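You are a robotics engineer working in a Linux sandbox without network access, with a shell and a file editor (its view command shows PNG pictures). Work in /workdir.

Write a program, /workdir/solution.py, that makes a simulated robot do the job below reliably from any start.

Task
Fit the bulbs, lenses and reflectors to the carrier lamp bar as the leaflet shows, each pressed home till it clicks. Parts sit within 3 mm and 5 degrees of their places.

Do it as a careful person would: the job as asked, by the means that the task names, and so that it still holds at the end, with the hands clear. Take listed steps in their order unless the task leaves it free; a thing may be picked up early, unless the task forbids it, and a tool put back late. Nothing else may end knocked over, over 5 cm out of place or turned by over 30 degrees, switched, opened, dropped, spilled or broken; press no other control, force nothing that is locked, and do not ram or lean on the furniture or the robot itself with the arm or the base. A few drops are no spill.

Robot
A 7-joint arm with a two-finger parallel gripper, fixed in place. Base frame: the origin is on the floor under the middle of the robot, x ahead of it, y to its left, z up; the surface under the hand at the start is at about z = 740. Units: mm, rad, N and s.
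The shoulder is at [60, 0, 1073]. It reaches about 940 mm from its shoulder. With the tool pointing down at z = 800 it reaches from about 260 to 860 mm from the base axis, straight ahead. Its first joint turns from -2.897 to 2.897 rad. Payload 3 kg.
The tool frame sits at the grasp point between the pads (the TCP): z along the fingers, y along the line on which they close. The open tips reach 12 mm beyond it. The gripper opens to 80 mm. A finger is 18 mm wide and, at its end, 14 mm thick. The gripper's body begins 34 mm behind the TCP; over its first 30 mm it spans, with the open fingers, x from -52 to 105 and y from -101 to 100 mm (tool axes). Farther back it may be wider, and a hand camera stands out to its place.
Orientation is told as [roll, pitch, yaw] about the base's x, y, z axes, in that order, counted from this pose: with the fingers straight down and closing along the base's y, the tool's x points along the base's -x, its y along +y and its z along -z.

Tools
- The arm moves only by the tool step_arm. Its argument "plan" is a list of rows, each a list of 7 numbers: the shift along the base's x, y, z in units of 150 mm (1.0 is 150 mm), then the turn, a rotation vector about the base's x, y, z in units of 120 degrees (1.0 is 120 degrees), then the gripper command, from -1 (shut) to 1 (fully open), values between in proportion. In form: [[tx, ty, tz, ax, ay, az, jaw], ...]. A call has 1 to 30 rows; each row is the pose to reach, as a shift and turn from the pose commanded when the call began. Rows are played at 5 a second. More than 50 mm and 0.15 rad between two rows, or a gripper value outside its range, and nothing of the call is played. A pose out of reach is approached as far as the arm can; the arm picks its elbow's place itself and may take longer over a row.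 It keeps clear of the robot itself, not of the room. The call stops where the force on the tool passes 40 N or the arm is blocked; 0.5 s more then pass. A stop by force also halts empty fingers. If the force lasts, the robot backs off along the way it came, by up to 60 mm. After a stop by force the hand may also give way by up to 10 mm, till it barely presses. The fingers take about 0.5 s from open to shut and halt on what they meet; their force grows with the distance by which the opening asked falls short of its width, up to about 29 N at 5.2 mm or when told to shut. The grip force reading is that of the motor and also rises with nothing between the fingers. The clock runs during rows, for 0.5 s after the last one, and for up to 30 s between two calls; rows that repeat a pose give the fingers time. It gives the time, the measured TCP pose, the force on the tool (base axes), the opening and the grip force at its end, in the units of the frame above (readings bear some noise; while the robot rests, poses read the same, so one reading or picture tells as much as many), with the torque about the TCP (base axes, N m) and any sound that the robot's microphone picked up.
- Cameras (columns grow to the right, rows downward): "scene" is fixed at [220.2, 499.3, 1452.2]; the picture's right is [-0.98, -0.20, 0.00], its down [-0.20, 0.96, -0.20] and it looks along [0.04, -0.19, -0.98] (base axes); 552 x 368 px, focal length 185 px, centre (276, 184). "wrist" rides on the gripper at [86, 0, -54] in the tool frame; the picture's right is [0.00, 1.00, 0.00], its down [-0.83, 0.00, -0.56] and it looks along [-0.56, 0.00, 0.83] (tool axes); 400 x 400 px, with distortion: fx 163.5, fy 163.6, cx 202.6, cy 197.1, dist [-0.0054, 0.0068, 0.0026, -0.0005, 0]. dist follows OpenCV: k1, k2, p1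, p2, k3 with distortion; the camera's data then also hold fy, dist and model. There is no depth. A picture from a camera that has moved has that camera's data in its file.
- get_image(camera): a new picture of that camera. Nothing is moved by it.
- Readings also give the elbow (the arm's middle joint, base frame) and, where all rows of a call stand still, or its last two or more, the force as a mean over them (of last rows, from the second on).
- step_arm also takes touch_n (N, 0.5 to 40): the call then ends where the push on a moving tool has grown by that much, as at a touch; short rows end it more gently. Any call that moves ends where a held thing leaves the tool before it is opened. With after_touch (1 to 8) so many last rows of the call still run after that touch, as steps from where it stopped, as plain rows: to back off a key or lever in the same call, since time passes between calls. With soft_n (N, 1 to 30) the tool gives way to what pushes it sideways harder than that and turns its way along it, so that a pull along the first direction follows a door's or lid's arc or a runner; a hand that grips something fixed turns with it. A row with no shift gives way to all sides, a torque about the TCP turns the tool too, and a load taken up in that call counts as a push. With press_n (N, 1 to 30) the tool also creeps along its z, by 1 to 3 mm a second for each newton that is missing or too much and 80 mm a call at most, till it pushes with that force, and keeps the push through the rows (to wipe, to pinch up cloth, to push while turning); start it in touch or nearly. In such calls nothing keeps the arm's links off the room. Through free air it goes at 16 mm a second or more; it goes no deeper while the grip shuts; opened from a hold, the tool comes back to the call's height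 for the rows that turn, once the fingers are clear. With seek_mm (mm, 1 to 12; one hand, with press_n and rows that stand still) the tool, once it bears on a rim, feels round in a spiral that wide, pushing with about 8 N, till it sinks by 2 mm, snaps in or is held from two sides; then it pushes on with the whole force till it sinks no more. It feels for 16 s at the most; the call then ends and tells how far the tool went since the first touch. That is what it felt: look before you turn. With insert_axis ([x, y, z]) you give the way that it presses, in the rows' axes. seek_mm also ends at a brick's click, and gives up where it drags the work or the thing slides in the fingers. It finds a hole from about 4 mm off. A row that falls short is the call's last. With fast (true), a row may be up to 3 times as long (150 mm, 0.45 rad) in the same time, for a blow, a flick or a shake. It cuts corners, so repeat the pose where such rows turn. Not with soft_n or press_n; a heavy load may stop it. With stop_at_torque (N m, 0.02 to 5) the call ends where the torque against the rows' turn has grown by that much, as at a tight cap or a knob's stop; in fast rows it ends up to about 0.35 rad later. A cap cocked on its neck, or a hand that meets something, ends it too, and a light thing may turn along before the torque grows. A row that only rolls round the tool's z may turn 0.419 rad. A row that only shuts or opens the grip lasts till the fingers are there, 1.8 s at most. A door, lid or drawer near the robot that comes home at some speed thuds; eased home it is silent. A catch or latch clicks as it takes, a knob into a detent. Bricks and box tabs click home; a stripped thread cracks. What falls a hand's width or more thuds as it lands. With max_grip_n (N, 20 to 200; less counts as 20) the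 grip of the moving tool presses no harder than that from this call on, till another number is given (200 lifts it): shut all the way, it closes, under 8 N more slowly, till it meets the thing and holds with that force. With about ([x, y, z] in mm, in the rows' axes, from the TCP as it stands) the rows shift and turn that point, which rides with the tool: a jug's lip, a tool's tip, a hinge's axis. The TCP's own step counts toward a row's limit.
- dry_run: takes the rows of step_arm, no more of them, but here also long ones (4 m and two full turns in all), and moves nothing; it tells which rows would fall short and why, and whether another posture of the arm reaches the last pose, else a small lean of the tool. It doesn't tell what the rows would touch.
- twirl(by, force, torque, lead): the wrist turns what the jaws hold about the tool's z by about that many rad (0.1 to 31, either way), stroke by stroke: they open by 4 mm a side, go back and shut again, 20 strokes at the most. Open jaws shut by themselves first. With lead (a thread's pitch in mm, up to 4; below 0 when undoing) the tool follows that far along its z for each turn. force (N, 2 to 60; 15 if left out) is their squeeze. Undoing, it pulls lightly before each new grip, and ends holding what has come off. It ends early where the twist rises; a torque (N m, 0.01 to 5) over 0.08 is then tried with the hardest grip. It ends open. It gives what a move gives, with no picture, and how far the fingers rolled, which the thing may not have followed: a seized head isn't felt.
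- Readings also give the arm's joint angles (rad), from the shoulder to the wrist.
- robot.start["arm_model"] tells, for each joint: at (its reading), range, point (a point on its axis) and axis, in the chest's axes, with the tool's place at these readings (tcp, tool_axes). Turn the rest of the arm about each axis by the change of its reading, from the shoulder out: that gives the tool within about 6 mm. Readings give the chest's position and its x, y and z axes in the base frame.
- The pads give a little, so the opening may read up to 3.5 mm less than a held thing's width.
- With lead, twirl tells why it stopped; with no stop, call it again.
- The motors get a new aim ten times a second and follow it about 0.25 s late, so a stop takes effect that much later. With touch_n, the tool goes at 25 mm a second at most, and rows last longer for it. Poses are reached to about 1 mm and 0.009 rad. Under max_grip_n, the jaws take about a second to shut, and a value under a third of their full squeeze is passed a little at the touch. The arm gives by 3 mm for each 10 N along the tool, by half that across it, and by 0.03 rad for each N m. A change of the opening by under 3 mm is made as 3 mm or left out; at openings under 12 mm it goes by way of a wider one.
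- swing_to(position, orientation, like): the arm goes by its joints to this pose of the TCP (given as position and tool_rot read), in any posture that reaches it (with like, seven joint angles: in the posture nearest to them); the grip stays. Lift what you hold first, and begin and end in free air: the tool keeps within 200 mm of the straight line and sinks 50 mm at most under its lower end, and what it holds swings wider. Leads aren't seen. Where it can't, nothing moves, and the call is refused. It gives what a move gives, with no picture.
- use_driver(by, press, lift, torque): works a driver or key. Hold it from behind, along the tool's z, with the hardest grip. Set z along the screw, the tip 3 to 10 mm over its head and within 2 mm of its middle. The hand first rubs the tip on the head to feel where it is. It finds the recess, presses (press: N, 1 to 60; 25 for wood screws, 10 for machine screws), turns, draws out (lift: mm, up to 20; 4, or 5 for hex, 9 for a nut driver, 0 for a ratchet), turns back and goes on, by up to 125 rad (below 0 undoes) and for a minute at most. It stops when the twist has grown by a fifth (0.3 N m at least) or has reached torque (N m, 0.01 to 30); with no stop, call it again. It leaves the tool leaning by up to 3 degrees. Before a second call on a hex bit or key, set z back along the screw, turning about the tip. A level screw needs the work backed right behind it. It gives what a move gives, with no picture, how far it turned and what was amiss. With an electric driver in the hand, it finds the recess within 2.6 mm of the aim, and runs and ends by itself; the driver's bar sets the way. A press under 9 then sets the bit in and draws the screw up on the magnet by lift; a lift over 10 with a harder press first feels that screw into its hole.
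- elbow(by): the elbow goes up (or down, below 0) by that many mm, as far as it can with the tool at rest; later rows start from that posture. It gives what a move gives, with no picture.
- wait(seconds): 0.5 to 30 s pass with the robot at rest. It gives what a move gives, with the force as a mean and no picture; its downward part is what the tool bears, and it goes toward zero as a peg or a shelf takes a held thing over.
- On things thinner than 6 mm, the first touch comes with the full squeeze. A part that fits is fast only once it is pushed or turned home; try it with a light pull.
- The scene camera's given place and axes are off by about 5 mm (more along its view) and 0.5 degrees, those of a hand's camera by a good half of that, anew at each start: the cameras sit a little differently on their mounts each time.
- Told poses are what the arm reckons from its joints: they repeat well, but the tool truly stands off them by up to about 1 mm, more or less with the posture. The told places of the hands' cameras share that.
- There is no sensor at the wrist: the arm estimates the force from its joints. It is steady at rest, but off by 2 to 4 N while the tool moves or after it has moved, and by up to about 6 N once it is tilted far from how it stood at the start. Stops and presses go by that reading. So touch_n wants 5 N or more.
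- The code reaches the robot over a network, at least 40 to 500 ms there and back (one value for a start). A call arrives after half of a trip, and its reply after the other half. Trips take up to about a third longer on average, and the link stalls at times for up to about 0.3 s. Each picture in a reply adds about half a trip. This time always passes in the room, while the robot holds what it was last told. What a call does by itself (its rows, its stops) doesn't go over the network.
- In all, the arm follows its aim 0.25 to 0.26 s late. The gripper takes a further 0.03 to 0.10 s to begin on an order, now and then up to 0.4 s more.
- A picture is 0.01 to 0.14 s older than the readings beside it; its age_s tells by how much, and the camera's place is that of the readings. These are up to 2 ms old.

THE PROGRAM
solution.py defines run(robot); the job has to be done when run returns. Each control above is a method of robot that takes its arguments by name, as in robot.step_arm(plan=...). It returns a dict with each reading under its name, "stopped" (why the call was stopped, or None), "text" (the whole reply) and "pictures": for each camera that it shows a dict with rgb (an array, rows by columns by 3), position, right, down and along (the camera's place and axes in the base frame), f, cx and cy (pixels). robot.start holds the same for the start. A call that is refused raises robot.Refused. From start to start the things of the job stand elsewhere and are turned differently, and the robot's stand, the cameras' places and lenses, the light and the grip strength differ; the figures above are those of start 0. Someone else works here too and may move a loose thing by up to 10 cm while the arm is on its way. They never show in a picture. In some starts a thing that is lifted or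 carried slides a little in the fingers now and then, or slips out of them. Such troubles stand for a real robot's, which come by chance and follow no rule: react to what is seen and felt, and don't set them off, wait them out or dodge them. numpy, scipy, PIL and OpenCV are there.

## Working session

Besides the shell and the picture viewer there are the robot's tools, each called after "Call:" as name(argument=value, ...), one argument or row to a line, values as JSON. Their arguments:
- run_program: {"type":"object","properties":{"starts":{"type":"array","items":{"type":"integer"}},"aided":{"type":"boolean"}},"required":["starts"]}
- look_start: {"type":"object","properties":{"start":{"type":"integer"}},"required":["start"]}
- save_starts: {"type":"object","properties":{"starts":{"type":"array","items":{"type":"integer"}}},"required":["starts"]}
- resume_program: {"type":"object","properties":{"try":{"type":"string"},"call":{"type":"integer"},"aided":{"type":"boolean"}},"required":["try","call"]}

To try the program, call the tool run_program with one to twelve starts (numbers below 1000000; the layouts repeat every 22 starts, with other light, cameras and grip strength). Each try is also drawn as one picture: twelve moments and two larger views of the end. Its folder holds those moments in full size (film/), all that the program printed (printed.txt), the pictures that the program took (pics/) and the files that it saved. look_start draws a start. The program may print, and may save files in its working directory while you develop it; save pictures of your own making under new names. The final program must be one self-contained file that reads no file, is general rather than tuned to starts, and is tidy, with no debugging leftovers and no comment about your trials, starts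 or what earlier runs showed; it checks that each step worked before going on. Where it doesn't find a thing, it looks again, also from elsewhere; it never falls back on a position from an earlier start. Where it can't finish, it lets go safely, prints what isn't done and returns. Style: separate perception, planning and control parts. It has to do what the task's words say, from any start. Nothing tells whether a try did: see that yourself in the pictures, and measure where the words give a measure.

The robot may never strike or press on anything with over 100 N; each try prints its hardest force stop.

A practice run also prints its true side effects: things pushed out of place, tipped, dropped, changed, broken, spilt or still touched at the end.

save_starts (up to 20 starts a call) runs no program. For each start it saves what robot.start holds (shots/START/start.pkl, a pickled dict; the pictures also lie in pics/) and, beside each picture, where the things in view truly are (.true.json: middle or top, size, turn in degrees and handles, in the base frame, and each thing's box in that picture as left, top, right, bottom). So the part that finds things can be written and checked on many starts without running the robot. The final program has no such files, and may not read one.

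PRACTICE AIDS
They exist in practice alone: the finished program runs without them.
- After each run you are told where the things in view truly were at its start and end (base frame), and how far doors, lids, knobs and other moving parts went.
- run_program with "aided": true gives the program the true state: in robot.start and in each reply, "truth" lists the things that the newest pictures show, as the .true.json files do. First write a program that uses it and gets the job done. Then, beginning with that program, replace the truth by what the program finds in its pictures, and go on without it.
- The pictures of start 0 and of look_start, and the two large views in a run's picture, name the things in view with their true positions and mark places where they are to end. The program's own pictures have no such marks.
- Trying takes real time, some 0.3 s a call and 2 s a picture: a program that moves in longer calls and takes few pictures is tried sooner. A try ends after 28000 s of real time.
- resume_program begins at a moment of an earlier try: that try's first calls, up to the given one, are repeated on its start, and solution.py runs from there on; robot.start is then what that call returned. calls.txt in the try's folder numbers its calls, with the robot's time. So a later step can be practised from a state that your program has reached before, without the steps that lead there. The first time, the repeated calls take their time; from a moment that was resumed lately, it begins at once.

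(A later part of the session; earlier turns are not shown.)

```bash
cd /workdir && wc -l src/*.py && cat build.sh && cat src/a_model.py
```

```text
  260 src/a_model.py
  519 src/b_perception.py
  375 src/c_planning.py
  214 src/d_control.py
  244 src/e_job.py
   67 src/z_dev.py
 1679 total
#!/bin/bash
# build.sh [final | extra files]
cd /workdir
if [ "$1" = final ]; then cat src/[a-e]_*.py > solution.py; else cat src/[a-e]_*.py src/z_dev.py "$@" > solution.py; fi
python -m py_compile solution.py && wc -l solution.py
"""Fit the bulbs, lenses and reflectors to the carrier lamp bar.

The file has five parts: geometry and models, perception, planning, control and the job.
Units are mm, rad and N; places are in the robot's base frame unless a name says otherwise.
"""
import itertools
from dataclasses import dataclass, replace

import cv2
import numpy as np
from scipy.ndimage import map_coordinates
from scipy.spatial.transform import Rotation

# ======================================================================================
# Geometry and models
# ======================================================================================

UP = np.array([0.0, 0.0, 1.0])
FINGERS_DOWN = np.diag([-1.0, 1.0, -1.0])
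TABLE_GUESS = 740.0
deg = np.radians


def turn(vector):
    return Rotation.from_rotvec(vector).as_matrix()


def turn_of(matrix):
    return Rotation.from_matrix(matrix).as_rotvec()


def about_x(angle):
    return turn([angle, 0.0, 0.0])


def about_y(angle):
    return turn([0.0, angle, 0.0])


def about_z(angle):
    return turn([0.0, 0.0, angle])


def heading(angle):
    return np.array([np.cos(angle), np.sin(angle), 0.0])


def bearing(vector):
    return float(np.arctan2(vector[1], vector[0]))


def wrap(angle, period=2 * np.pi):
    return (angle + period / 2) % period - period / 2


def ramp(value, low, high):
    return np.clip((value - low) / (high - low), 0.0, 1.0)


def flat_distance(a, b):
    return float(np.hypot(a[0] - b[0], a[1] - b[1]))


def hand_axes(yaw, pitch=0.0, roll=0.0):
    """Tool axes; a positive pitch lifts the camera and points the fingers against the yaw."""
    return about_z(yaw) @ about_x(roll) @ about_y(pitch) @ FINGERS_DOWN


@dataclass(frozen=True, eq=False)
class Pose:
    p: np.ndarray
    R: np.ndarray

    def __call__(self, points):
        return np.asarray(points, float) @ self.R.T + self.p

    def __matmul__(self, other):
        return Pose(self(other.p), self.R @ other.R)

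    def inverse(self):
        return Pose(-self.R.T @ self.p, self.R.T)

    def local(self, points):
        return (np.asarray(points, float) - self.p) @ self.R

    def shifted(self, vector):
        return Pose(self.p + vector, self.R)

    @property
    def yaw(self):
        return bearing(self.R[:, 0])


def flat_pose(x, y, z, yaw):
    return Pose(np.array([x, y, z], float), about_z(yaw))


def box_corners(low, high):
    return np.array(list(itertools.product(*zip(low, high))), float)


def ring(radius, count=16):
    angles = np.arange(count) * 2 * np.pi / count
    return radius * np.c_[np.cos(angles), np.sin(angles)]


def lathe(profile, axis):
    """Corners of a body of revolution, from (place along the axis, radius) pairs."""
    return np.vstack([np.insert(ring(radius), axis, at, axis=1) for at, radius in profile])


def cover(length, width, height, edge=2.0):
    """Corners of a lens: a box with bevelled upper and upright edges."""
    x, y, z = length / 2, width / 2, height / 2
    return np.vstack([box_corners((-x, edge - y, -z), (x, y - edge, z - edge)),
                      box_corners((edge - x, -y, -z), (x - edge, y, z - edge)),
                      box_corners((edge - x, edge - y, z), (x - edge, y - edge, z))])


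@dataclass(frozen=True, eq=False)
class Kind:
    """A kind of part. Its frame lies in its middle; a bulb's x runs from stem to glass."""
    name: str
    family: str
    colour: str
    size: tuple
    station: float          # distance of its place from the middle of the bar
    seat: float             # height of its middle over the table, once fitted
    shell: np.ndarray       # corners of the coloured piece
    cap: tuple = ()         # corners of the dark or metal pieces


def bulb(name, colour, length, width, station):
    tip, radius = -length / 2, width / 2
    glass = lathe([(tip + 13, 6), (tip + 13 + 0.35 * radius, radius), (-tip - 0.65 * radius, radius),
                   (-tip - 0.15 * radius, 0.6 * radius), (-tip, 0.2 * radius)], 0)
    cap = lathe([(tip + 8, 6.5), (tip + 13, 6.5)], 0), lathe([(tip, 4), (tip + 8, 4.3)], 0)
    return Kind(name, "bulb", colour, (length, width, width), station, 30 + length / 2, glass, cap)


AMBER_BULB = bulb("amber bulb", "amber", 38, 19, 255)
LARGE_BULB = bulb("large bulb", "white", 38, 19, 196)
SMALL_BULB = bulb("small bulb", "white", 30, 14, 152)
AMBER_LENS = Kind("amber lens", "lens", "amber", (54, 54, 50), 255, 49, cover(54, 54, 50))
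RED_LENS = Kind("red lens", "lens", "red", (92, 54, 50), 174, 49, cover(92, 54, 50))
REFLECTOR = Kind("reflector", "reflector", "red", (52, 52, 12), 96, 30, lathe([(-6, 26), (4.5, 26), (6, 18)], 2))
BULBS = (AMBER_BULB, LARGE_BULB, SMALL_BULB)
COVERS = (AMBER_LENS, RED_LENS, REFLECTOR)
KINDS = BULBS + COVERS

# The leaflet's steps: bulbs on the left, bulbs on the right, covers on the left, covers on the right.
STEPS = [(kind, side) for group in (BULBS, COVERS) for side in (-1, 1) for kind in group]

# The bar's frame lies on the table under its middle: x from left to right, y away from its lettering.
BAR_HALF = (290.0, 42.0)
BAR_TOP, PLATE_TOP, SOCKET_TOP = 24.0, 30.0, 38.0
PRINT_RISE = 0.5            # the edges that show lie this much over those heights
LABEL_HALF = (65.26, 25.2)
PLATES = ((232.4, 278.0), (132.3, 215.8))
PLATE_HALF_WIDTH = 23.2
SOCKET_RADIUS = 8.5
BLOCK_SIZE, BLOCK_PITCH = (136.0, 40.0, 14.0), 44.0
LEAFLET_HALF_WIDTH, LEAFLET_HEIGHT, LEAFLET_LEAN, LEAFLET_DEPTH = 210.0, 265.0, 134.0, 193.0

# The hand in the tool frame.
CAMERA_AT = np.array([86.0, 0.0, -54.0])
CAMERA_ALONG = np.array([-0.5625, 0.0, 0.8268])
FINGER_TIP, FINGER_HALF_WIDTH = 11.5, 9.0
BODY_BOXES = (((-24, -102, -100), (24, 102, -34)), ((-32, -50, -100), (32, 50, -42)),
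              ((-53, -30, -88), (-24, 30, -46)), ((32, -20, -100), (66, 20, -72)),
              ((66, -24, -92), (96, 24, -49)), ((96, -24, -92), (106, 24, -58)))


def finger_boxes(opening):
    """Boxes (low, high) that enclose both fingers, in the tool frame."""
    gap = opening / 2
    pieces = ((0, 14.5, -5, FINGER_TIP), (8, 19, -11, -5), (10, 23, -16, -11), (10, 27, -34, -16))
    return [((-9, min(s * (gap + a), s * (gap + b)), z0), (9, max(s * (gap + a), s * (gap + b)), z1))
            for s in (-1, 1) for a, b, z0, z1 in pieces]


class Solid:
    """A convex body: the places that lie behind all of its faces."""

    def __init__(self, pose, normals, offsets, radius):
        self.normals = np.asarray(normals, float) @ pose.R.T
        self.offsets = np.asarray(offsets, float) + self.normals @ pose.p
        self.middle, self.radius = pose.p, radius

    @classmethod
    def box(cls, pose, half):
        return cls(pose, np.vstack([np.eye(3), -np.eye(3)]), np.tile(half, 2), float(np.linalg.norm(half)))

    def distance(self, points):
        """At most the true distance, and below 0 inside."""
        return (points @ self.normals.T - self.offsets).max(-1)


@dataclass(eq=False)
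class Part:
    kind: Kind
    pose: Pose
    quality: float = 0.0    # how well the model matches the picture, 0 to 1
    detail: float = 0.0     # pixels per mm of that picture

    def solid(self):
        half = np.array(self.kind.size) / 2
        if self.kind.family != "reflector":
            return Solid.box(self.pose, half)
        normals = np.vstack([np.c_[ring(1.0, 12), np.zeros(12)], UP, -UP])
        return Solid(self.pose, normals, [half[0]] * 12 + [half[2]] * 2, half[0] + 2)


class Scene:
    """What is known of the table and the things on it."""

    def __init__(self, bar):
        self.bar = bar
        self.mount = np.zeros(6)    # mounting error of the hand's camera
        self.leaflet = None         # (pose at the middle of its front edge, half width)
        self.blocks = []
        self.loose = []
        self.fitted = []            # (kind, side) of the places that are filled
        self.top = None             # (plan view, distance of each cell from the table's edge)

    @property
    def table(self):
        return float(self.bar.p[2])

    def place(self, kind, side):
        """The pose in which a part sits on the bar."""
        upright = about_y(-np.pi / 2) if kind.family == "bulb" else np.eye(3)
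        return self.bar @ Pose(np.array([side * kind.station, 0.0, kind.seat]), upright)

    def bar_solids(self):
        def block(x, half_x, half_y, top):
            return Solid.box(self.bar @ flat_pose(x, 0, top / 2, 0), (half_x, half_y, top / 2))
        solids = [block(0, *BAR_HALF, BAR_TOP)]
        for side in (-1, 1):
            solids += [block(side * 205, 73, PLATE_HALF_WIDTH, PLATE_TOP), block(side * 204, 60, 8.5, SOCKET_TOP),
                       block(side * REFLECTOR.station, 4.5, 4.5, 31.5)]
        return solids

    def fitted_solids(self):
        return [Part(kind, self.place(kind, side)).solid() for kind, side in self.fitted]

    def leaflet_solids(self):
        if self.leaflet is None:
            return []
        pose, half = self.leaflet
        front = np.array([0, -LEAFLET_HEIGHT, LEAFLET_LEAN]) / np.hypot(LEAFLET_HEIGHT, LEAFLET_LEAN)
        return [Solid(pose, [front, (1, 0, 0), (-1, 0, 0), (0, 1, 0), UP, -UP],
                      [0, half, half, LEAFLET_DEPTH, LEAFLET_HEIGHT, 0], half + 180)]

    def block_solids(self):
        return [Solid.box(pose, np.array(BLOCK_SIZE) / 2) for pose in self.blocks]

    def solids(self, without=()):
        loose = [part.solid() for part in self.loose if part not in without]
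        return self.bar_solids() + self.fitted_solids() + self.leaflet_solids() + self.block_solids() + loose
```

```bash
cd /workdir && cat src/b_perception.py
```

```text
# ======================================================================================
# Perception
# ======================================================================================

class View:
    """A picture with its camera's model and its colours as seen against the table's wood."""

    WOOD = np.array([0.2, 0.33, 4.75])

    def __init__(self, picture, hand=None, opening=80.0):
        self.rgb = np.asarray(picture["rgb"], np.float32)
        self.told = Pose(np.array(picture["position"], float),
                         np.array([picture["right"], picture["down"], picture["along"]], float).T)
        self.camera, self.hand, self.opening = self.told, hand, opening
        self.focal = np.array([picture["f"], picture.get("fy", picture["f"])], float)
        self.centre = np.array([picture["cx"], picture["cy"]], float)
        self.distortion = np.array(picture.get("dist", np.zeros(5)), float)
        self.free = np.ones(self.rgb.shape[:2], bool)
        self._sort_colours()
        self.mount(np.zeros(6))

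    def mounted(self, error):
        """The camera's pose, given its mounting error: a shift and a turn in its own axes."""
        return self.told @ Pose(error[:3], turn(error[3:]))

    def mount(self, error):
        """Take up the mounting error, and mark the pixels that the hand itself hides."""
        self.camera = self.mounted(error)
        if self.hand is None:
            return self
        hidden = np.zeros(self.free.shape, np.uint8)
        for box in finger_boxes(self.opening):
            outline = cv2.convexHull(self.project(self.hand(box_corners(*box))).astype(np.float32))
            cv2.fillConvexPoly(hidden, np.round(outline).astype(np.int32), 1)
        hidden[int(self.project(self.hand([26.0, 0.0, -34.0]))[1]) - 6:] = 1
        self.free = cv2.dilate(hidden, np.ones((7, 7), np.uint8)) == 0
        return self

    def _sort_colours(self):
        red, green, blue = np.log(cv2.GaussianBlur(self.rgb, (0, 0), 0.6) + 4).transpose(2, 0, 1)
        self.grey = cv2.GaussianBlur(self.rgb.mean(2), (0, 0), 0.6)
        tones = np.dstack([red - green, green - blue, np.log(self.grey + 4)])
        woody = np.all(abs(tones - self.WOOD) < [0.17, 0.15, 0.9], axis=2)
        wood = np.median(tones[woody], axis=0) if woody.mean() > 0.1 else self.WOOD
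        self.redness, self.yellowness, self.lightness = (tones - wood).astype(np.float32).transpose(2, 0, 1)
        warmth = self.redness + self.yellowness
        vivid = ramp(warmth, 0.45, 0.9)
        ambery = ramp(self.yellowness / np.maximum(warmth, 0.1), 0.15, 0.4)
        neutral = ramp(-warmth, 0.12, 0.32)
        dark = ramp(-self.lightness, 0.7, 1.3)
        white = neutral * ramp(self.lightness, -0.35, 0.05)
        narrow_dark = ramp(cv2.morphologyEx(self.lightness, cv2.MORPH_BLACKHAT, np.ones((11, 11), np.uint8)), 0.2, 0.7)
        cap = np.maximum(narrow_dark, neutral - white)
        red = vivid * (1 - ambery)
        self.share = {"red": red, "amber": vivid * ambery, "white": white, "dark": dark * (1 - vivid),
                      "cap": cap, "rimmed": np.maximum(red, cap),
                      "glare": ramp(-self.yellowness, 0.1, 0.2) * (1 - vivid) * ramp(self.lightness, -0.5, -0.1),
                      "wood": (1 - vivid) * (1 - neutral) * (1 - dark) * ramp(self.yellowness, -0.17, -0.09)}

    def project(self, points, camera=None):
        local = (camera or self.camera).local(points)
        depth = np.maximum(local[..., 2], 1.0)
        x, y = np.clip(local[..., 0] / depth, -2.5, 2.5), np.clip(local[..., 1] / depth, -2.5, 2.5)
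        k1, k2, p1, p2, k3 = self.distortion
        r2 = x * x + y * y
        radial = 1 + r2 * (k1 + r2 * (k2 + r2 * k3))
        bent = np.stack([x * radial + 2 * p1 * x * y + p2 * (r2 + 2 * x * x),
                         y * radial + p1 * (r2 + 2 * y * y) + 2 * p2 * x * y], axis=-1)
        return bent * self.focal + self.centre

    def rays(self, pixels):
        matrix = np.array([[self.focal[0], 0, self.centre[0]], [0, self.focal[1], self.centre[1]], [0, 0, 1]])
        ideal = cv2.undistortPoints(np.asarray(pixels, float).reshape(-1, 1, 2), matrix, self.distortion)[:, 0]
        return np.c_[ideal, np.ones(len(ideal))] @ self.camera.R.T

    def on_plane(self, pixels, height):
        """Where the rays of these pixels meet the level plane at this height."""
        rays = self.rays(pixels)
        return self.camera.p + rays * ((height - self.camera.p[2]) / np.minimum(rays[:, 2], -1e-3))[:, None]

    def showing(self, solids, margin=2.0):
        """The pixels whose rays meet one of these solids, each grown by the margin."""
        rows, columns = np.mgrid[0.5:self.free.shape[0]:2, 0.5:self.free.shape[1]:2]
        rays = self.rays(np.c_[columns.ravel(), rows.ravel()])
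        met = np.zeros(len(rays), bool)
        for solid in solids:
            rate = solid.normals @ rays.T + 1e-12
            length = (solid.offsets + margin - solid.normals @ self.camera.p)[:, None] / rate
            met |= np.where(rate < 0, length, 0).max(0) < np.where(rate > 0, length, np.inf).min(0)
        return np.kron(met.reshape(rows.shape), np.ones((2, 2), bool))

    def sample(self, image, points):
        """The image's values at these places, and whether each place is in sight."""
        pixels = self.project(points).astype(np.float32)
        grid = pixels.reshape(-1, pixels.shape[-2], 2)
        values, free = (cv2.remap(np.asarray(layer, np.float32), grid, None, cv2.INTER_LINEAR).reshape(pixels.shape[:-1])
                        for layer in (image, self.free))
        return values, (free > 0.99) & (self.camera.local(points)[..., 2] > 20)

    def detail(self, point):
        """Pixels per mm at this place."""
        return float(self.focal[0] / np.linalg.norm(point - self.camera.p))


class PlanView:
    """A level square grid, onto which the pictures of several views are laid."""

    def __init__(self, frame, half, cell):
        self.frame, self.cell = frame, cell
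        self.x, self.y = (np.arange(-h, h + 0.01, cell) for h in half)
        self.points = frame(np.dstack([*np.meshgrid(self.x, self.y), np.zeros((len(self.y), len(self.x)))]))

    def blend(self, views, layer, sharpness=0.0):
        """The mean of the views' layers, the nearer views weighing more; 0 where none sees."""
        total, weights = 0.0, 1e-12
        for view in views:
            values, seen = view.sample(layer(view), self.points)
            weight = seen * (400 / np.linalg.norm(self.points - view.camera.p, axis=2)) ** sharpness
            total, weights = total + weight * values, weights + weight
        return (total / weights).astype(np.float32)

    def match(self, layers, pattern, radius, step):
        """Per cell, the best score and yaw of a pattern; pattern(x, y) gives a weight for each layer."""
        span = np.arange(-int(radius / self.cell), int(radius / self.cell) + 1) * self.cell
        x, y = np.meshgrid(span, span)
        angles = np.arange(0, np.pi, step)
        best, best_yaw = np.full(layers[0].shape, -np.inf), np.zeros(layers[0].shape)
        for angle in angles:
            c, s = np.cos(angle), np.sin(angle)
            score = sum(cv2.filter2D(layer, -1, weights.astype(np.float32), borderType=cv2.BORDER_CONSTANT)
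                        for layer, weights in zip(layers, pattern(c * x + s * y, c * y - s * x)))
            best_yaw[score > best] = angle + self.frame.yaw
            best = np.maximum(best, score)
        return best, best_yaw


def evenly(region):
    return region / max(region.sum(), 1)


# ---- The bar --------------------------------------------------------------------------

def spot_bar(views, table, least, near=None):
    """The bar's rough pose, as a dark strip with a white label on wood; None if it isn't seen."""
    def pattern(x, y):
        def within(half_x, half_y):
            return (abs(x) < half_x) & (abs(y) < half_y)
        label, body = within(*LABEL_HALF), within(*BAR_HALF)
        border = within(BAR_HALF[0] + 35, BAR_HALF[1] + 35) & ~within(BAR_HALF[0] + 5, BAR_HALF[1] + 10)
        return 0.4 * evenly(body & ~label), 0.3 * evenly(label), 0.3 * evenly(border)

    middle, half, cell = ((0.0, 0.0), (1100, 1100), 7.0) if near is None else (near.p[:2], (480, 480), 4.0)
    plan = PlanView(flat_pose(*middle, table + BAR_TOP, 0.0), half, cell)
    layers = [plan.blend(views, lambda view: 2 * view.share[name] - 1, 3) for name in ("dark", "white", "wood")]
    score, yaw = plan.match(layers, pattern, 335, deg(2))
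    at = np.unravel_index(score.argmax(), score.shape)
    return flat_pose(*plan.points[at][:2], table, yaw[at]) if score[at] > least else None


def right_way_round(views, bar):
    """The bar's pose with x running from left to right: the label's red line is its lower one."""
    x, y = np.meshgrid(np.linspace(-45, 45, 46), np.linspace(3, 17, 8))
    redness = []
    for side in (-1, 1):
        samples = [view.sample(view.redness, bar(np.dstack([x, side * y, 0 * x + BAR_TOP]))) for view in views]
        redness.append(np.concatenate([values[seen] for values, seen in samples]).mean())
    return bar if redness[0] > redness[1] else Pose(bar.p, bar.R @ about_z(np.pi))


def bar_edges(eye, covered):
    """Points on the bar's edges as seen from eye, in the bar's frame.

    Gives the points, their outward normals and 1 or -1 for a lighter or darker inside.
    Where parts may already cover the plates, only the label and the outline are used.
    """
    edges = []

    def rectangle(x0, x1, half_y, z, contrast, count, all_round=False):
        corners = np.array([[x0, -half_y, z], [x1, -half_y, z], [x1, half_y, z], [x0, half_y, z]])
        for a, b in zip(corners, np.roll(corners, -1, axis=0)):
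            normal = np.cross(b - a, UP) / np.linalg.norm(b - a)
            if all_round or (eye - a) @ normal < 0:
                edges.extend((a + t * (b - a), normal, contrast) for t in np.linspace(0.08, 0.92, count))

    rectangle(-LABEL_HALF[0], LABEL_HALF[0], LABEL_HALF[1], BAR_TOP, 1, 20, all_round=True)
    rectangle(1 - BAR_HALF[0], BAR_HALF[0] - 1, BAR_HALF[1] - 0.4, BAR_TOP - 1.7, -1, 30)
    for side in () if covered else (-1, 1):
        for plate in PLATES:
            rectangle(*sorted(side * x for x in plate), PLATE_HALF_WIDTH, PLATE_TOP, 1, 10)
        for kind, (nx, ny) in itertools.product(BULBS, ring(1.0)):
            normal, middle = np.array([nx, ny, 0.0]), np.array([side * kind.station, 0.0, 0.0])
            height = PLATE_TOP if (eye - middle) @ normal > SOCKET_RADIUS else SOCKET_TOP
            edges.append((middle + SOCKET_RADIUS * normal + height * UP, normal, -1))
    points, normals, contrast = (np.array(column) for column in zip(*edges))
    return points + PRINT_RISE * UP, normals, contrast


def find_edges(view, camera, points, normals, contrast, reach):
    """Look up to reach pixels across each model edge for the step in brightness."""
    pixels = view.project(points, camera)
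    along = view.project(points + 0.1 * np.cross(normals, UP), camera) - pixels
    along /= np.linalg.norm(along, axis=1)[:, None] + 1e-9
    across = along[:, ::-1] * [1, -1]
    across *= np.sign(((view.project(points + 0.1 * normals, camera) - pixels) * across).sum(1))[:, None]
    offsets = np.arange(-reach - 1, reach + 1.01, 0.25)
    lines = pixels[:, None] + offsets[None, :, None] * across[:, None]
    profile = sum(map_coordinates(view.grey, (lines + k * along[:, None]).T[::-1], order=1).T for k in (-1, 0, 1)) / 3
    step, offsets = (profile[:, :-8] - profile[:, 8:]) * contrast[:, None], offsets[4:-4]
    peak, height = step.argmax(1), step.max(1)
    weight = np.maximum(step - 0.6 * height[:, None], 0) * (abs(offsets - offsets[peak][:, None]) < 2)
    found = pixels + ((weight * offsets).sum(1) / (weight.sum(1) + 1e-9))[:, None] * across
    clear = map_coordinates(view.free.astype(np.float32), lines.T[::-1], order=0).min(0) > 0
    return found, across, clear & (height > 10) & (peak > 0) & (peak < len(offsets) - 1)


def fit_bar(views, bar, mount, calibrate=False, covered=False):
    """Fit the bar's pose to its edges; with calibrate, also the table's height and the camera's mount.

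    Gives the pose, the mounting error and the number of edge points that agree with them.
    """
    lever = np.array([1, 1, 1, 200, 200, 200])
    slack = np.r_[30, 30, 10 if calibrate else 0.05, 30, np.full(6, 8 if calibrate else 0.01), 0.5,
                  np.full(3 * len(views), 1.0 if len(views) > 1 else 0.05)]

    def unpack(x):
        error = mount + x[4:10] / lever
        cameras = [view.mounted(error).shifted(shift) for view, shift in zip(views, x[11:].reshape(-1, 3))]
        return flat_pose(*(bar.p + x[:3]), bar.yaw + x[3] / 200), error, cameras

    def misses(x):
        pose, _, cameras = unpack(x)
        return np.concatenate([((view.project(pose(points), camera) - found) * across).sum(1) + contrast * x[10]
                               for view, camera, (points, contrast, found, across) in zip(views, cameras, matches)])

    x = np.zeros(len(slack))
    for reach in (8, 5, 3, 2):
        pose, _, cameras = unpack(x)
        matches = []
        for view, camera in zip(views, cameras):
            points, normals, contrast = bar_edges(pose.local(camera.p), covered)
            found, across, good = find_edges(view, camera, pose(points), normals @ pose.R.T, contrast, reach)
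            matches.append((points[good], contrast[good], found[good], across[good]))
        x = solve(misses, x, slack, scale=max(0.3, reach / 6))
    return *unpack(x)[:2], int((abs(misses(x)) < 0.7).sum())


def solve(misses, x, slack, scale, rounds=4, probe=0.05):
    """Robust Gauss-Newton steps; slack tells how far each unknown may plausibly lie from 0."""
    for _ in range(rounds):
        miss = misses(x)
        slopes = np.array([misses(x + probe * unit) - miss for unit in np.eye(len(x))]).T / probe
        weighted = slopes.T / (1 + (miss / scale) ** 2)
        step = np.linalg.solve(weighted @ slopes + np.diag(slack ** -2.0), -weighted @ miss - x / slack ** 2)
        x = x + step
        if abs(step).max() < 0.02:
            break
    return x


# ---- The parts ------------------------------------------------------------------------

SURE = 0.68     # a find of this quality is taken for a part


def outside(corners, pixels):
    """How many pixels each pixel lies outside the hull of these corners; below 0 inside."""
    hull = corners[cv2.convexHull(corners.astype(np.float32), returnPoints=False)[:, 0]]
    normals = (np.roll(hull, -1, axis=0) - hull)[:, ::-1] * [1, -1]
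    normals /= np.linalg.norm(normals, axis=1)[:, None] + 1e-9
    return (pixels @ normals.T - (hull * normals).sum(1)).max(1)


class Outline:
    """Compares a part's model with the patch of a picture round it."""

    def __init__(self, view, kind, pose, hidden, margin):
        self.view, self.kind = view, kind
        corners = view.project(pose(np.vstack([kind.shell, *kind.cap])))
        low, high = corners.min(0) - margin, corners.max(0) + margin
        stride = max(1, int((high - low).max() / 70))
        columns, rows = np.mgrid[int(low[0]):int(high[0]) + 1:stride, int(low[1]):int(high[1]) + 1:stride].reshape(2, -1)
        self.pixels = np.c_[columns, rows].astype(float)
        at = np.clip(rows, 0, view.free.shape[0] - 1), np.clip(columns, 0, view.free.shape[1] - 1)
        self.seen = view.free[at] & ~hidden[at] & (at[0] == rows) & (at[1] == columns)
        colour = "rimmed" if kind.family == "reflector" else kind.colour
        self.colour, self.cap, self.wood = (view.share[name][at] for name in (colour, "cap", "wood"))
        glare = view.share["glare"][at] if kind.colour != "white" else 0.0
        self.weight = self.seen * (1 - glare)

    def draw(self, pose, bleed, soft):
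        def covered(corners, grown):
            return 0.5 - 0.5 * np.tanh((outside(self.view.project(pose(corners)), self.pixels) - grown) / (2 * soft))
        shell = covered(self.kind.shell, bleed)
        if self.kind.family == "lens":
            # Its flanks mirror the table when seen at a slant; only the upper end surely shows its colour.
            corners = pose(self.kind.shell)
            corners[:, 2] = np.maximum(corners[:, 2], corners[:, 2].max() - 12)
            shell = np.clip(self.colour, covered(pose.local(corners), bleed), shell)
        return shell, np.max([0 * shell] + [covered(piece, 0.0) for piece in self.kind.cap], axis=0) * (1 - shell)

    def misses(self, pose, bleed=0.0, soft=0.5):
        shell, cap = self.draw(pose, bleed, soft)
        miss = (shell - self.colour) * self.weight
        if not self.kind.cap:
            return miss
        # A stem is dark or gleams white, as the light falls.
        stem = np.maximum(self.cap, self.colour if self.kind.colour == "white" else 1 - self.weight)
        return np.r_[miss * (1 - cap), 0.7 * (shell + cap - np.maximum(stem, self.colour)) * self.seen,
                     0.7 * shell * self.cap * self.seen]

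    def quality(self, pose):
        """The overlap of model and picture, lowered where the part is partly out of sight."""
        shell, cap = self.draw(pose, 0.0, 0.4)
        distance = outside(self.view.project(pose(self.kind.shell)), self.pixels)
        near = (distance < 5) * self.weight * (1 - cap)
        overlap = (np.minimum(shell, self.colour) * near).sum() / ((np.maximum(shell, self.colour) * near).sum() + 1e-9)
        return float(overlap * min(1.0, 1.15 * (shell * self.seen).sum() / (shell.sum() + 1e-9)))

    def wood_around(self, pose):
        distance = outside(self.view.project(pose(self.kind.shell)), self.pixels)
        around = (distance > 2) & self.seen
        return float(self.wood[around].mean()) if around.any() else 0.0


def fit_pose(view, kind, pose, hidden, moved, slack, stages=((10, 1.5), (5, 0.6))):
    """Fit the pose moved(pose, x) to the picture; gives a Part."""
    for margin, soft in stages:
        outline = Outline(view, kind, pose, hidden, margin)
        x = solve(lambda x: outline.misses(moved(pose, x[1:]), x[0], soft), np.zeros(1 + len(slack)),
                  np.r_[0.5, slack], scale=0.7, rounds=6)
        pose = moved(pose, x[1:])
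    return Part(kind, pose, outline.quality(pose), view.detail(pose.p))


def fit_part(view, kind, pose, hidden):
    """Fit a part that lies on a level surface."""
    def moved(pose, x):
        return Pose(pose.p + [x[0], x[1], 0.0], about_z(x[2] / 20) @ pose.R)
    return fit_pose(view, kind, pose, hidden, moved, [20, 20, 0.01 if kind.family == "reflector" else 20])


def guess_pose(view, kind, pixel, level, hidden):
    """A first pose for a part whose coloured piece shows round this pixel."""
    height = level + kind.size[2] / 2
    middle = (kind.shell.min(0) + kind.shell.max(0)) / 2
    spot = view.on_plane(pixel, height + middle[2])[0] - middle[2] * UP
    period = 2 * np.pi if kind.family == "bulb" else np.pi
    yaws = [0.0] if kind.family == "reflector" else np.arange(0, period, deg(15))
    poses = [Pose(spot - middle[0] * heading(yaw), about_z(yaw)) for yaw in yaws]
    outline = Outline(view, kind, poses[0], hidden, 6 + 0.6 * kind.size[0] * view.detail(spot))
    return min(poses, key=lambda pose: np.square(outline.misses(pose, soft=0.8)).sum()), outline


def spot_parts(view, scene, within=None):
    """The loose parts that a view shows on the table; within = (place, radius) narrows the search."""
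    on_bar, on_leaflet = view.showing(scene.bar_solids()), view.showing(scene.leaflet_solids(), 4.0)
    taken = view.showing(scene.fitted_solids(), 3.0)
    found = []
    for colour in ("red", "amber", "white"):
        share = view.share[colour]
        hidden = taken | (on_bar | on_leaflet if colour == "white" else False)
        mask = ((share > 0.5) & view.free & ~hidden).astype(np.uint8)
        mask = cv2.morphologyEx(mask, cv2.MORPH_CLOSE, np.ones((3, 3), np.uint8))
        _, _, stats, middles = cv2.connectedComponentsWithStats(mask)
        for area, pixel in sorted(zip(stats[1:, cv2.CC_STAT_AREA], middles[1:]), key=lambda blob: -blob[0]):
            spot = view.on_plane(pixel, scene.table + 15)[0]
            if area < 8 or np.abs(scene.bar.local(spot)[:2]).max() > 700 or taken[int(pixel[1]), int(pixel[0])]:
                continue
            if within is not None and flat_distance(spot, within[0]) > within[1]:
                continue
            fits = []
            for kind in (kind for kind in KINDS if kind.colour == colour):
                expected = cv2.contourArea(cv2.convexHull(view.project(kind.shell + spot).astype(np.float32)))
                if 0.25 * expected < area < 2.5 * expected:
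                    guess, outline = guess_pose(view, kind, pixel, scene.table, hidden)
                    if outline.wood_around(guess) > 0.2:
                        fits.append(fit_part(view, kind, guess, hidden))
            best = max(fits, key=lambda part: part.quality, default=None)
            if best is not None and best.quality > 0.45 and stands_free(view, scene, best, on_leaflet):
                found.append(best)
                taken = taken | view.showing([best.solid()], 1.0)
    return found


def stands_free(view, scene, part, on_leaflet):
    """Whether a find stands on the table, and is no print or reflection on the bar or the leaflet."""
    foot = np.array([*part.pose.p[:2], scene.table])
    column, row = np.clip(view.project(foot), 0, np.array(on_leaflet.shape[::-1]) - 1).astype(int)
    return not on_leaflet[row, column] and not np.all(np.abs(scene.bar.local(foot)[:2]) < BAR_HALF)


def merge_parts(finds):
    """One part for each spot: the find that was seen best."""
    parts = []
    for find in sorted(finds, key=lambda part: -(part.quality + 0.25 * min(part.detail, 1.2))):
        if all(flat_distance(find.pose.p, part.pose.p) > (find.kind.size[1] + part.kind.size[1]) / 2 for part in parts):
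            parts.append(find)
    return parts


def update_parts(view, scene, within=None):
    """Bring the list of loose parts up to date with a view; gives the parts that it shows."""
    shown = []
    for find in spot_parts(view, scene, within):
        same = [part for part in scene.loose if part.kind.colour == find.kind.colour and part not in shown
                and flat_distance(part.pose.p, find.pose.p) < min(part.kind.size[1], find.kind.size[1])]
        if same:
            part = same[0]
            if find.quality > SURE and (find.detail > 0.9 * part.detail or part.quality < SURE):
                part.kind, part.pose, part.quality, part.detail = find.kind, find.pose, find.quality, find.detail
            shown.append(part)
        elif find.quality > SURE:
            scene.loose.append(find)
            shown.append(find)
    scene.loose = [part for part in scene.loose if part in shown or not is_gone(view, scene, part)]
    return shown


def colour_share(view, part, hidden):
    """How much of a part's outline shows its colour, and how much of it is in sight."""
    outline = Outline(view, part.kind, part.pose, hidden, 3)
    shell = outside(view.project(part.pose(part.kind.shell)), outline.pixels) < 0
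    return (float((shell * outline.weight * outline.colour).sum() / ((shell * outline.weight).sum() + 1e-9)),
            float((shell * outline.seen).sum() / (shell.sum() + 1e-9)))


def is_gone(view, scene, part):
    """Whether a view shows clearly that the part is no longer where it was."""
    if view.detail(part.pose.p) < 0.4 or not view.sample(view.grey, part.pose.p[None])[1][0]:
        return False
    sight = np.linspace(part.pose.p, view.camera.p, 60)
    if any(solid.distance(sight).min() < 4 for solid in scene.solids(without=(part,))):
        return False
    share, seen = colour_share(view, part, ~view.free)
    return seen > 0.9 and share < 0.25


def ribs_across(view, part):
    """The pose of a square lens, turned so that its ribs run across it as they do on the bar."""
    x, y = np.meshgrid(*[np.arange(-20, 20.1, 0.5)] * 2)
    top, _ = view.sample(np.log(view.rgb[..., :2].sum(2) + 8), part.pose(np.dstack([x, y, 0 * x + part.kind.size[2] / 2])))
    waves = np.exp(2j * np.pi * x[0][:, None] / np.arange(4.5, 8.5, 0.1)) * np.hanning(len(x))[:, None]
    along, across = (abs(np.gradient(np.median(top, axis=axis)) @ waves).max() for axis in (0, 1))
    return part.pose if along > across else Pose(part.pose.p, about_z(np.pi / 2) @ part.pose.R)


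# ---- The other things on the table ----------------------------------------------------

def spot_leaflet(views, scene):
    """The leaflet's front edge, where a wide white sheet meets the wood: (pose, half width) or None."""
    border = []
    for view in views:
        white = (view.share["white"] > 0.5) & view.free & ~view.showing(scene.bar_solids(), 6.0)
        sheet = cv2.morphologyEx(white.astype(np.uint8), cv2.MORPH_CLOSE, np.ones((5, 5), np.uint8))
        sheet = cv2.morphologyEx(sheet, cv2.MORPH_OPEN, np.ones((7, 7), np.uint8))
        wood = cv2.dilate(((view.share["wood"] > 0.5) & view.free).astype(np.uint8), np.ones((7, 7), np.uint8))
        rows, columns = np.nonzero((sheet > cv2.erode(sheet, np.ones((3, 3), np.uint8))) & (wood > 0))
        if len(rows):
            border.append(view.on_plane(np.c_[columns, rows], scene.table))
    if not border:
        return None
    away = bearing(scene.bar.R[:, 1] * np.sign(scene.bar.R[:, 1] @ scene.bar.p)) - np.pi / 2
    frame = flat_pose(*scene.bar.p, away)
    points = np.vstack(border)
    x, y, _ = frame.local(points).T
    points = points[(abs(x) < 520) & (y > BAR_HALF[1]) & (y < 480)]
    best = np.zeros(0, bool), None
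    for yaw in away + deg(np.arange(-40, 40.1, 1.0)):
        depth = flat_pose(*frame.p, yaw).local(points)[:, 1]
        for level in np.arange(0, 500, 4.0):
            on_line = abs(depth - level) < 4
            if on_line.sum() > best[0].sum():
                best = on_line, yaw
    if best[0].sum() < 60:
        return None
    x, y, _ = flat_pose(*frame.p, best[1]).local(points[best[0]]).T
    slope, level = np.polyfit(x, y, 1)
    left, right = np.percentile(x, [0.5, 99.5])
    middle = (left + right) / 2
    half = LEAFLET_HALF_WIDTH + abs(LEAFLET_HALF_WIDTH - (right - left) / 2)
    return flat_pose(*frame.p, best[1]) @ flat_pose(middle, level + slope * middle, 0, np.arctan(slope)), float(half)


def spot_blocks(views, scene):
    """The poses of the wooden blocks: tinted bars with a row of three dark holes."""
    def pattern(x, y):
        def within(grown):
            return (abs(x) < BLOCK_SIZE[0] / 2 + grown) & (abs(y) < BLOCK_SIZE[1] / 2 + grown)
        from_hole = np.min([np.hypot(x - at, y) for at in (-BLOCK_PITCH, 0, BLOCK_PITCH)], axis=0)
        return (evenly(from_hole < 4.5) - evenly(within(-4) & (from_hole > 8)),
                evenly(within(-3) & (from_hole > 8)) - evenly(within(14) & ~within(5)))

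    def on_table(view):
        return ~view.showing(scene.leaflet_solids() + scene.bar_solids()[:1], 1.0)

    plan = PlanView(scene.bar.shifted(BLOCK_SIZE[2] * UP), (560, 330), 2.5)
    dark = plan.blend(views, lambda view: ramp(-view.lightness, -0.3, 1.5) * on_table(view), 6)
    tint = plan.blend(views, lambda view: ramp(view.yellowness + 0.5 * view.redness, 0, 0.25) * view.share["wood"], 6)
    score, yaw = plan.match([dark, 0.5 * tint], pattern, 90, deg(4))
    blocks = []
    while score.max() > 0.5 and len(blocks) < 4:
        at = np.unravel_index(score.argmax(), score.shape)
        blocks.append(flat_pose(*plan.points[at][:2], scene.table + BLOCK_SIZE[2] / 2, yaw[at]))
        score[Solid.box(blocks[-1], (BLOCK_SIZE[0] - 10, BLOCK_SIZE[1] - 2, 50)).distance(plan.points) < 0] = 0
    return blocks


def spot_table_top(views, scene):
    """A plan view, and for each of its cells the distance to the edge of the wood round the bar."""
    plan = PlanView(scene.bar, (700, 420), 10.0)
    wood = plan.blend(views, lambda view: view.share["wood"], 4) > 0.5
    _, labels = cv2.connectedComponents(cv2.morphologyEx(wood.astype(np.uint8), cv2.MORPH_OPEN, np.ones((3, 3), np.uint8)))
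    beside_bar = labels[scene.bar_solids()[0].distance(plan.points) < 60]
    rows, columns = np.nonzero(np.isin(labels, beside_bar[beside_bar > 0]))
    top = np.zeros(wood.shape, np.uint8)
    cv2.fillConvexPoly(top, cv2.convexHull(np.c_[columns, rows].astype(np.int32)), 1)
    return plan, cv2.distanceTransform(np.pad(top, 1), cv2.DIST_L2, 5)[1:-1, 1:-1] * plan.cell
```

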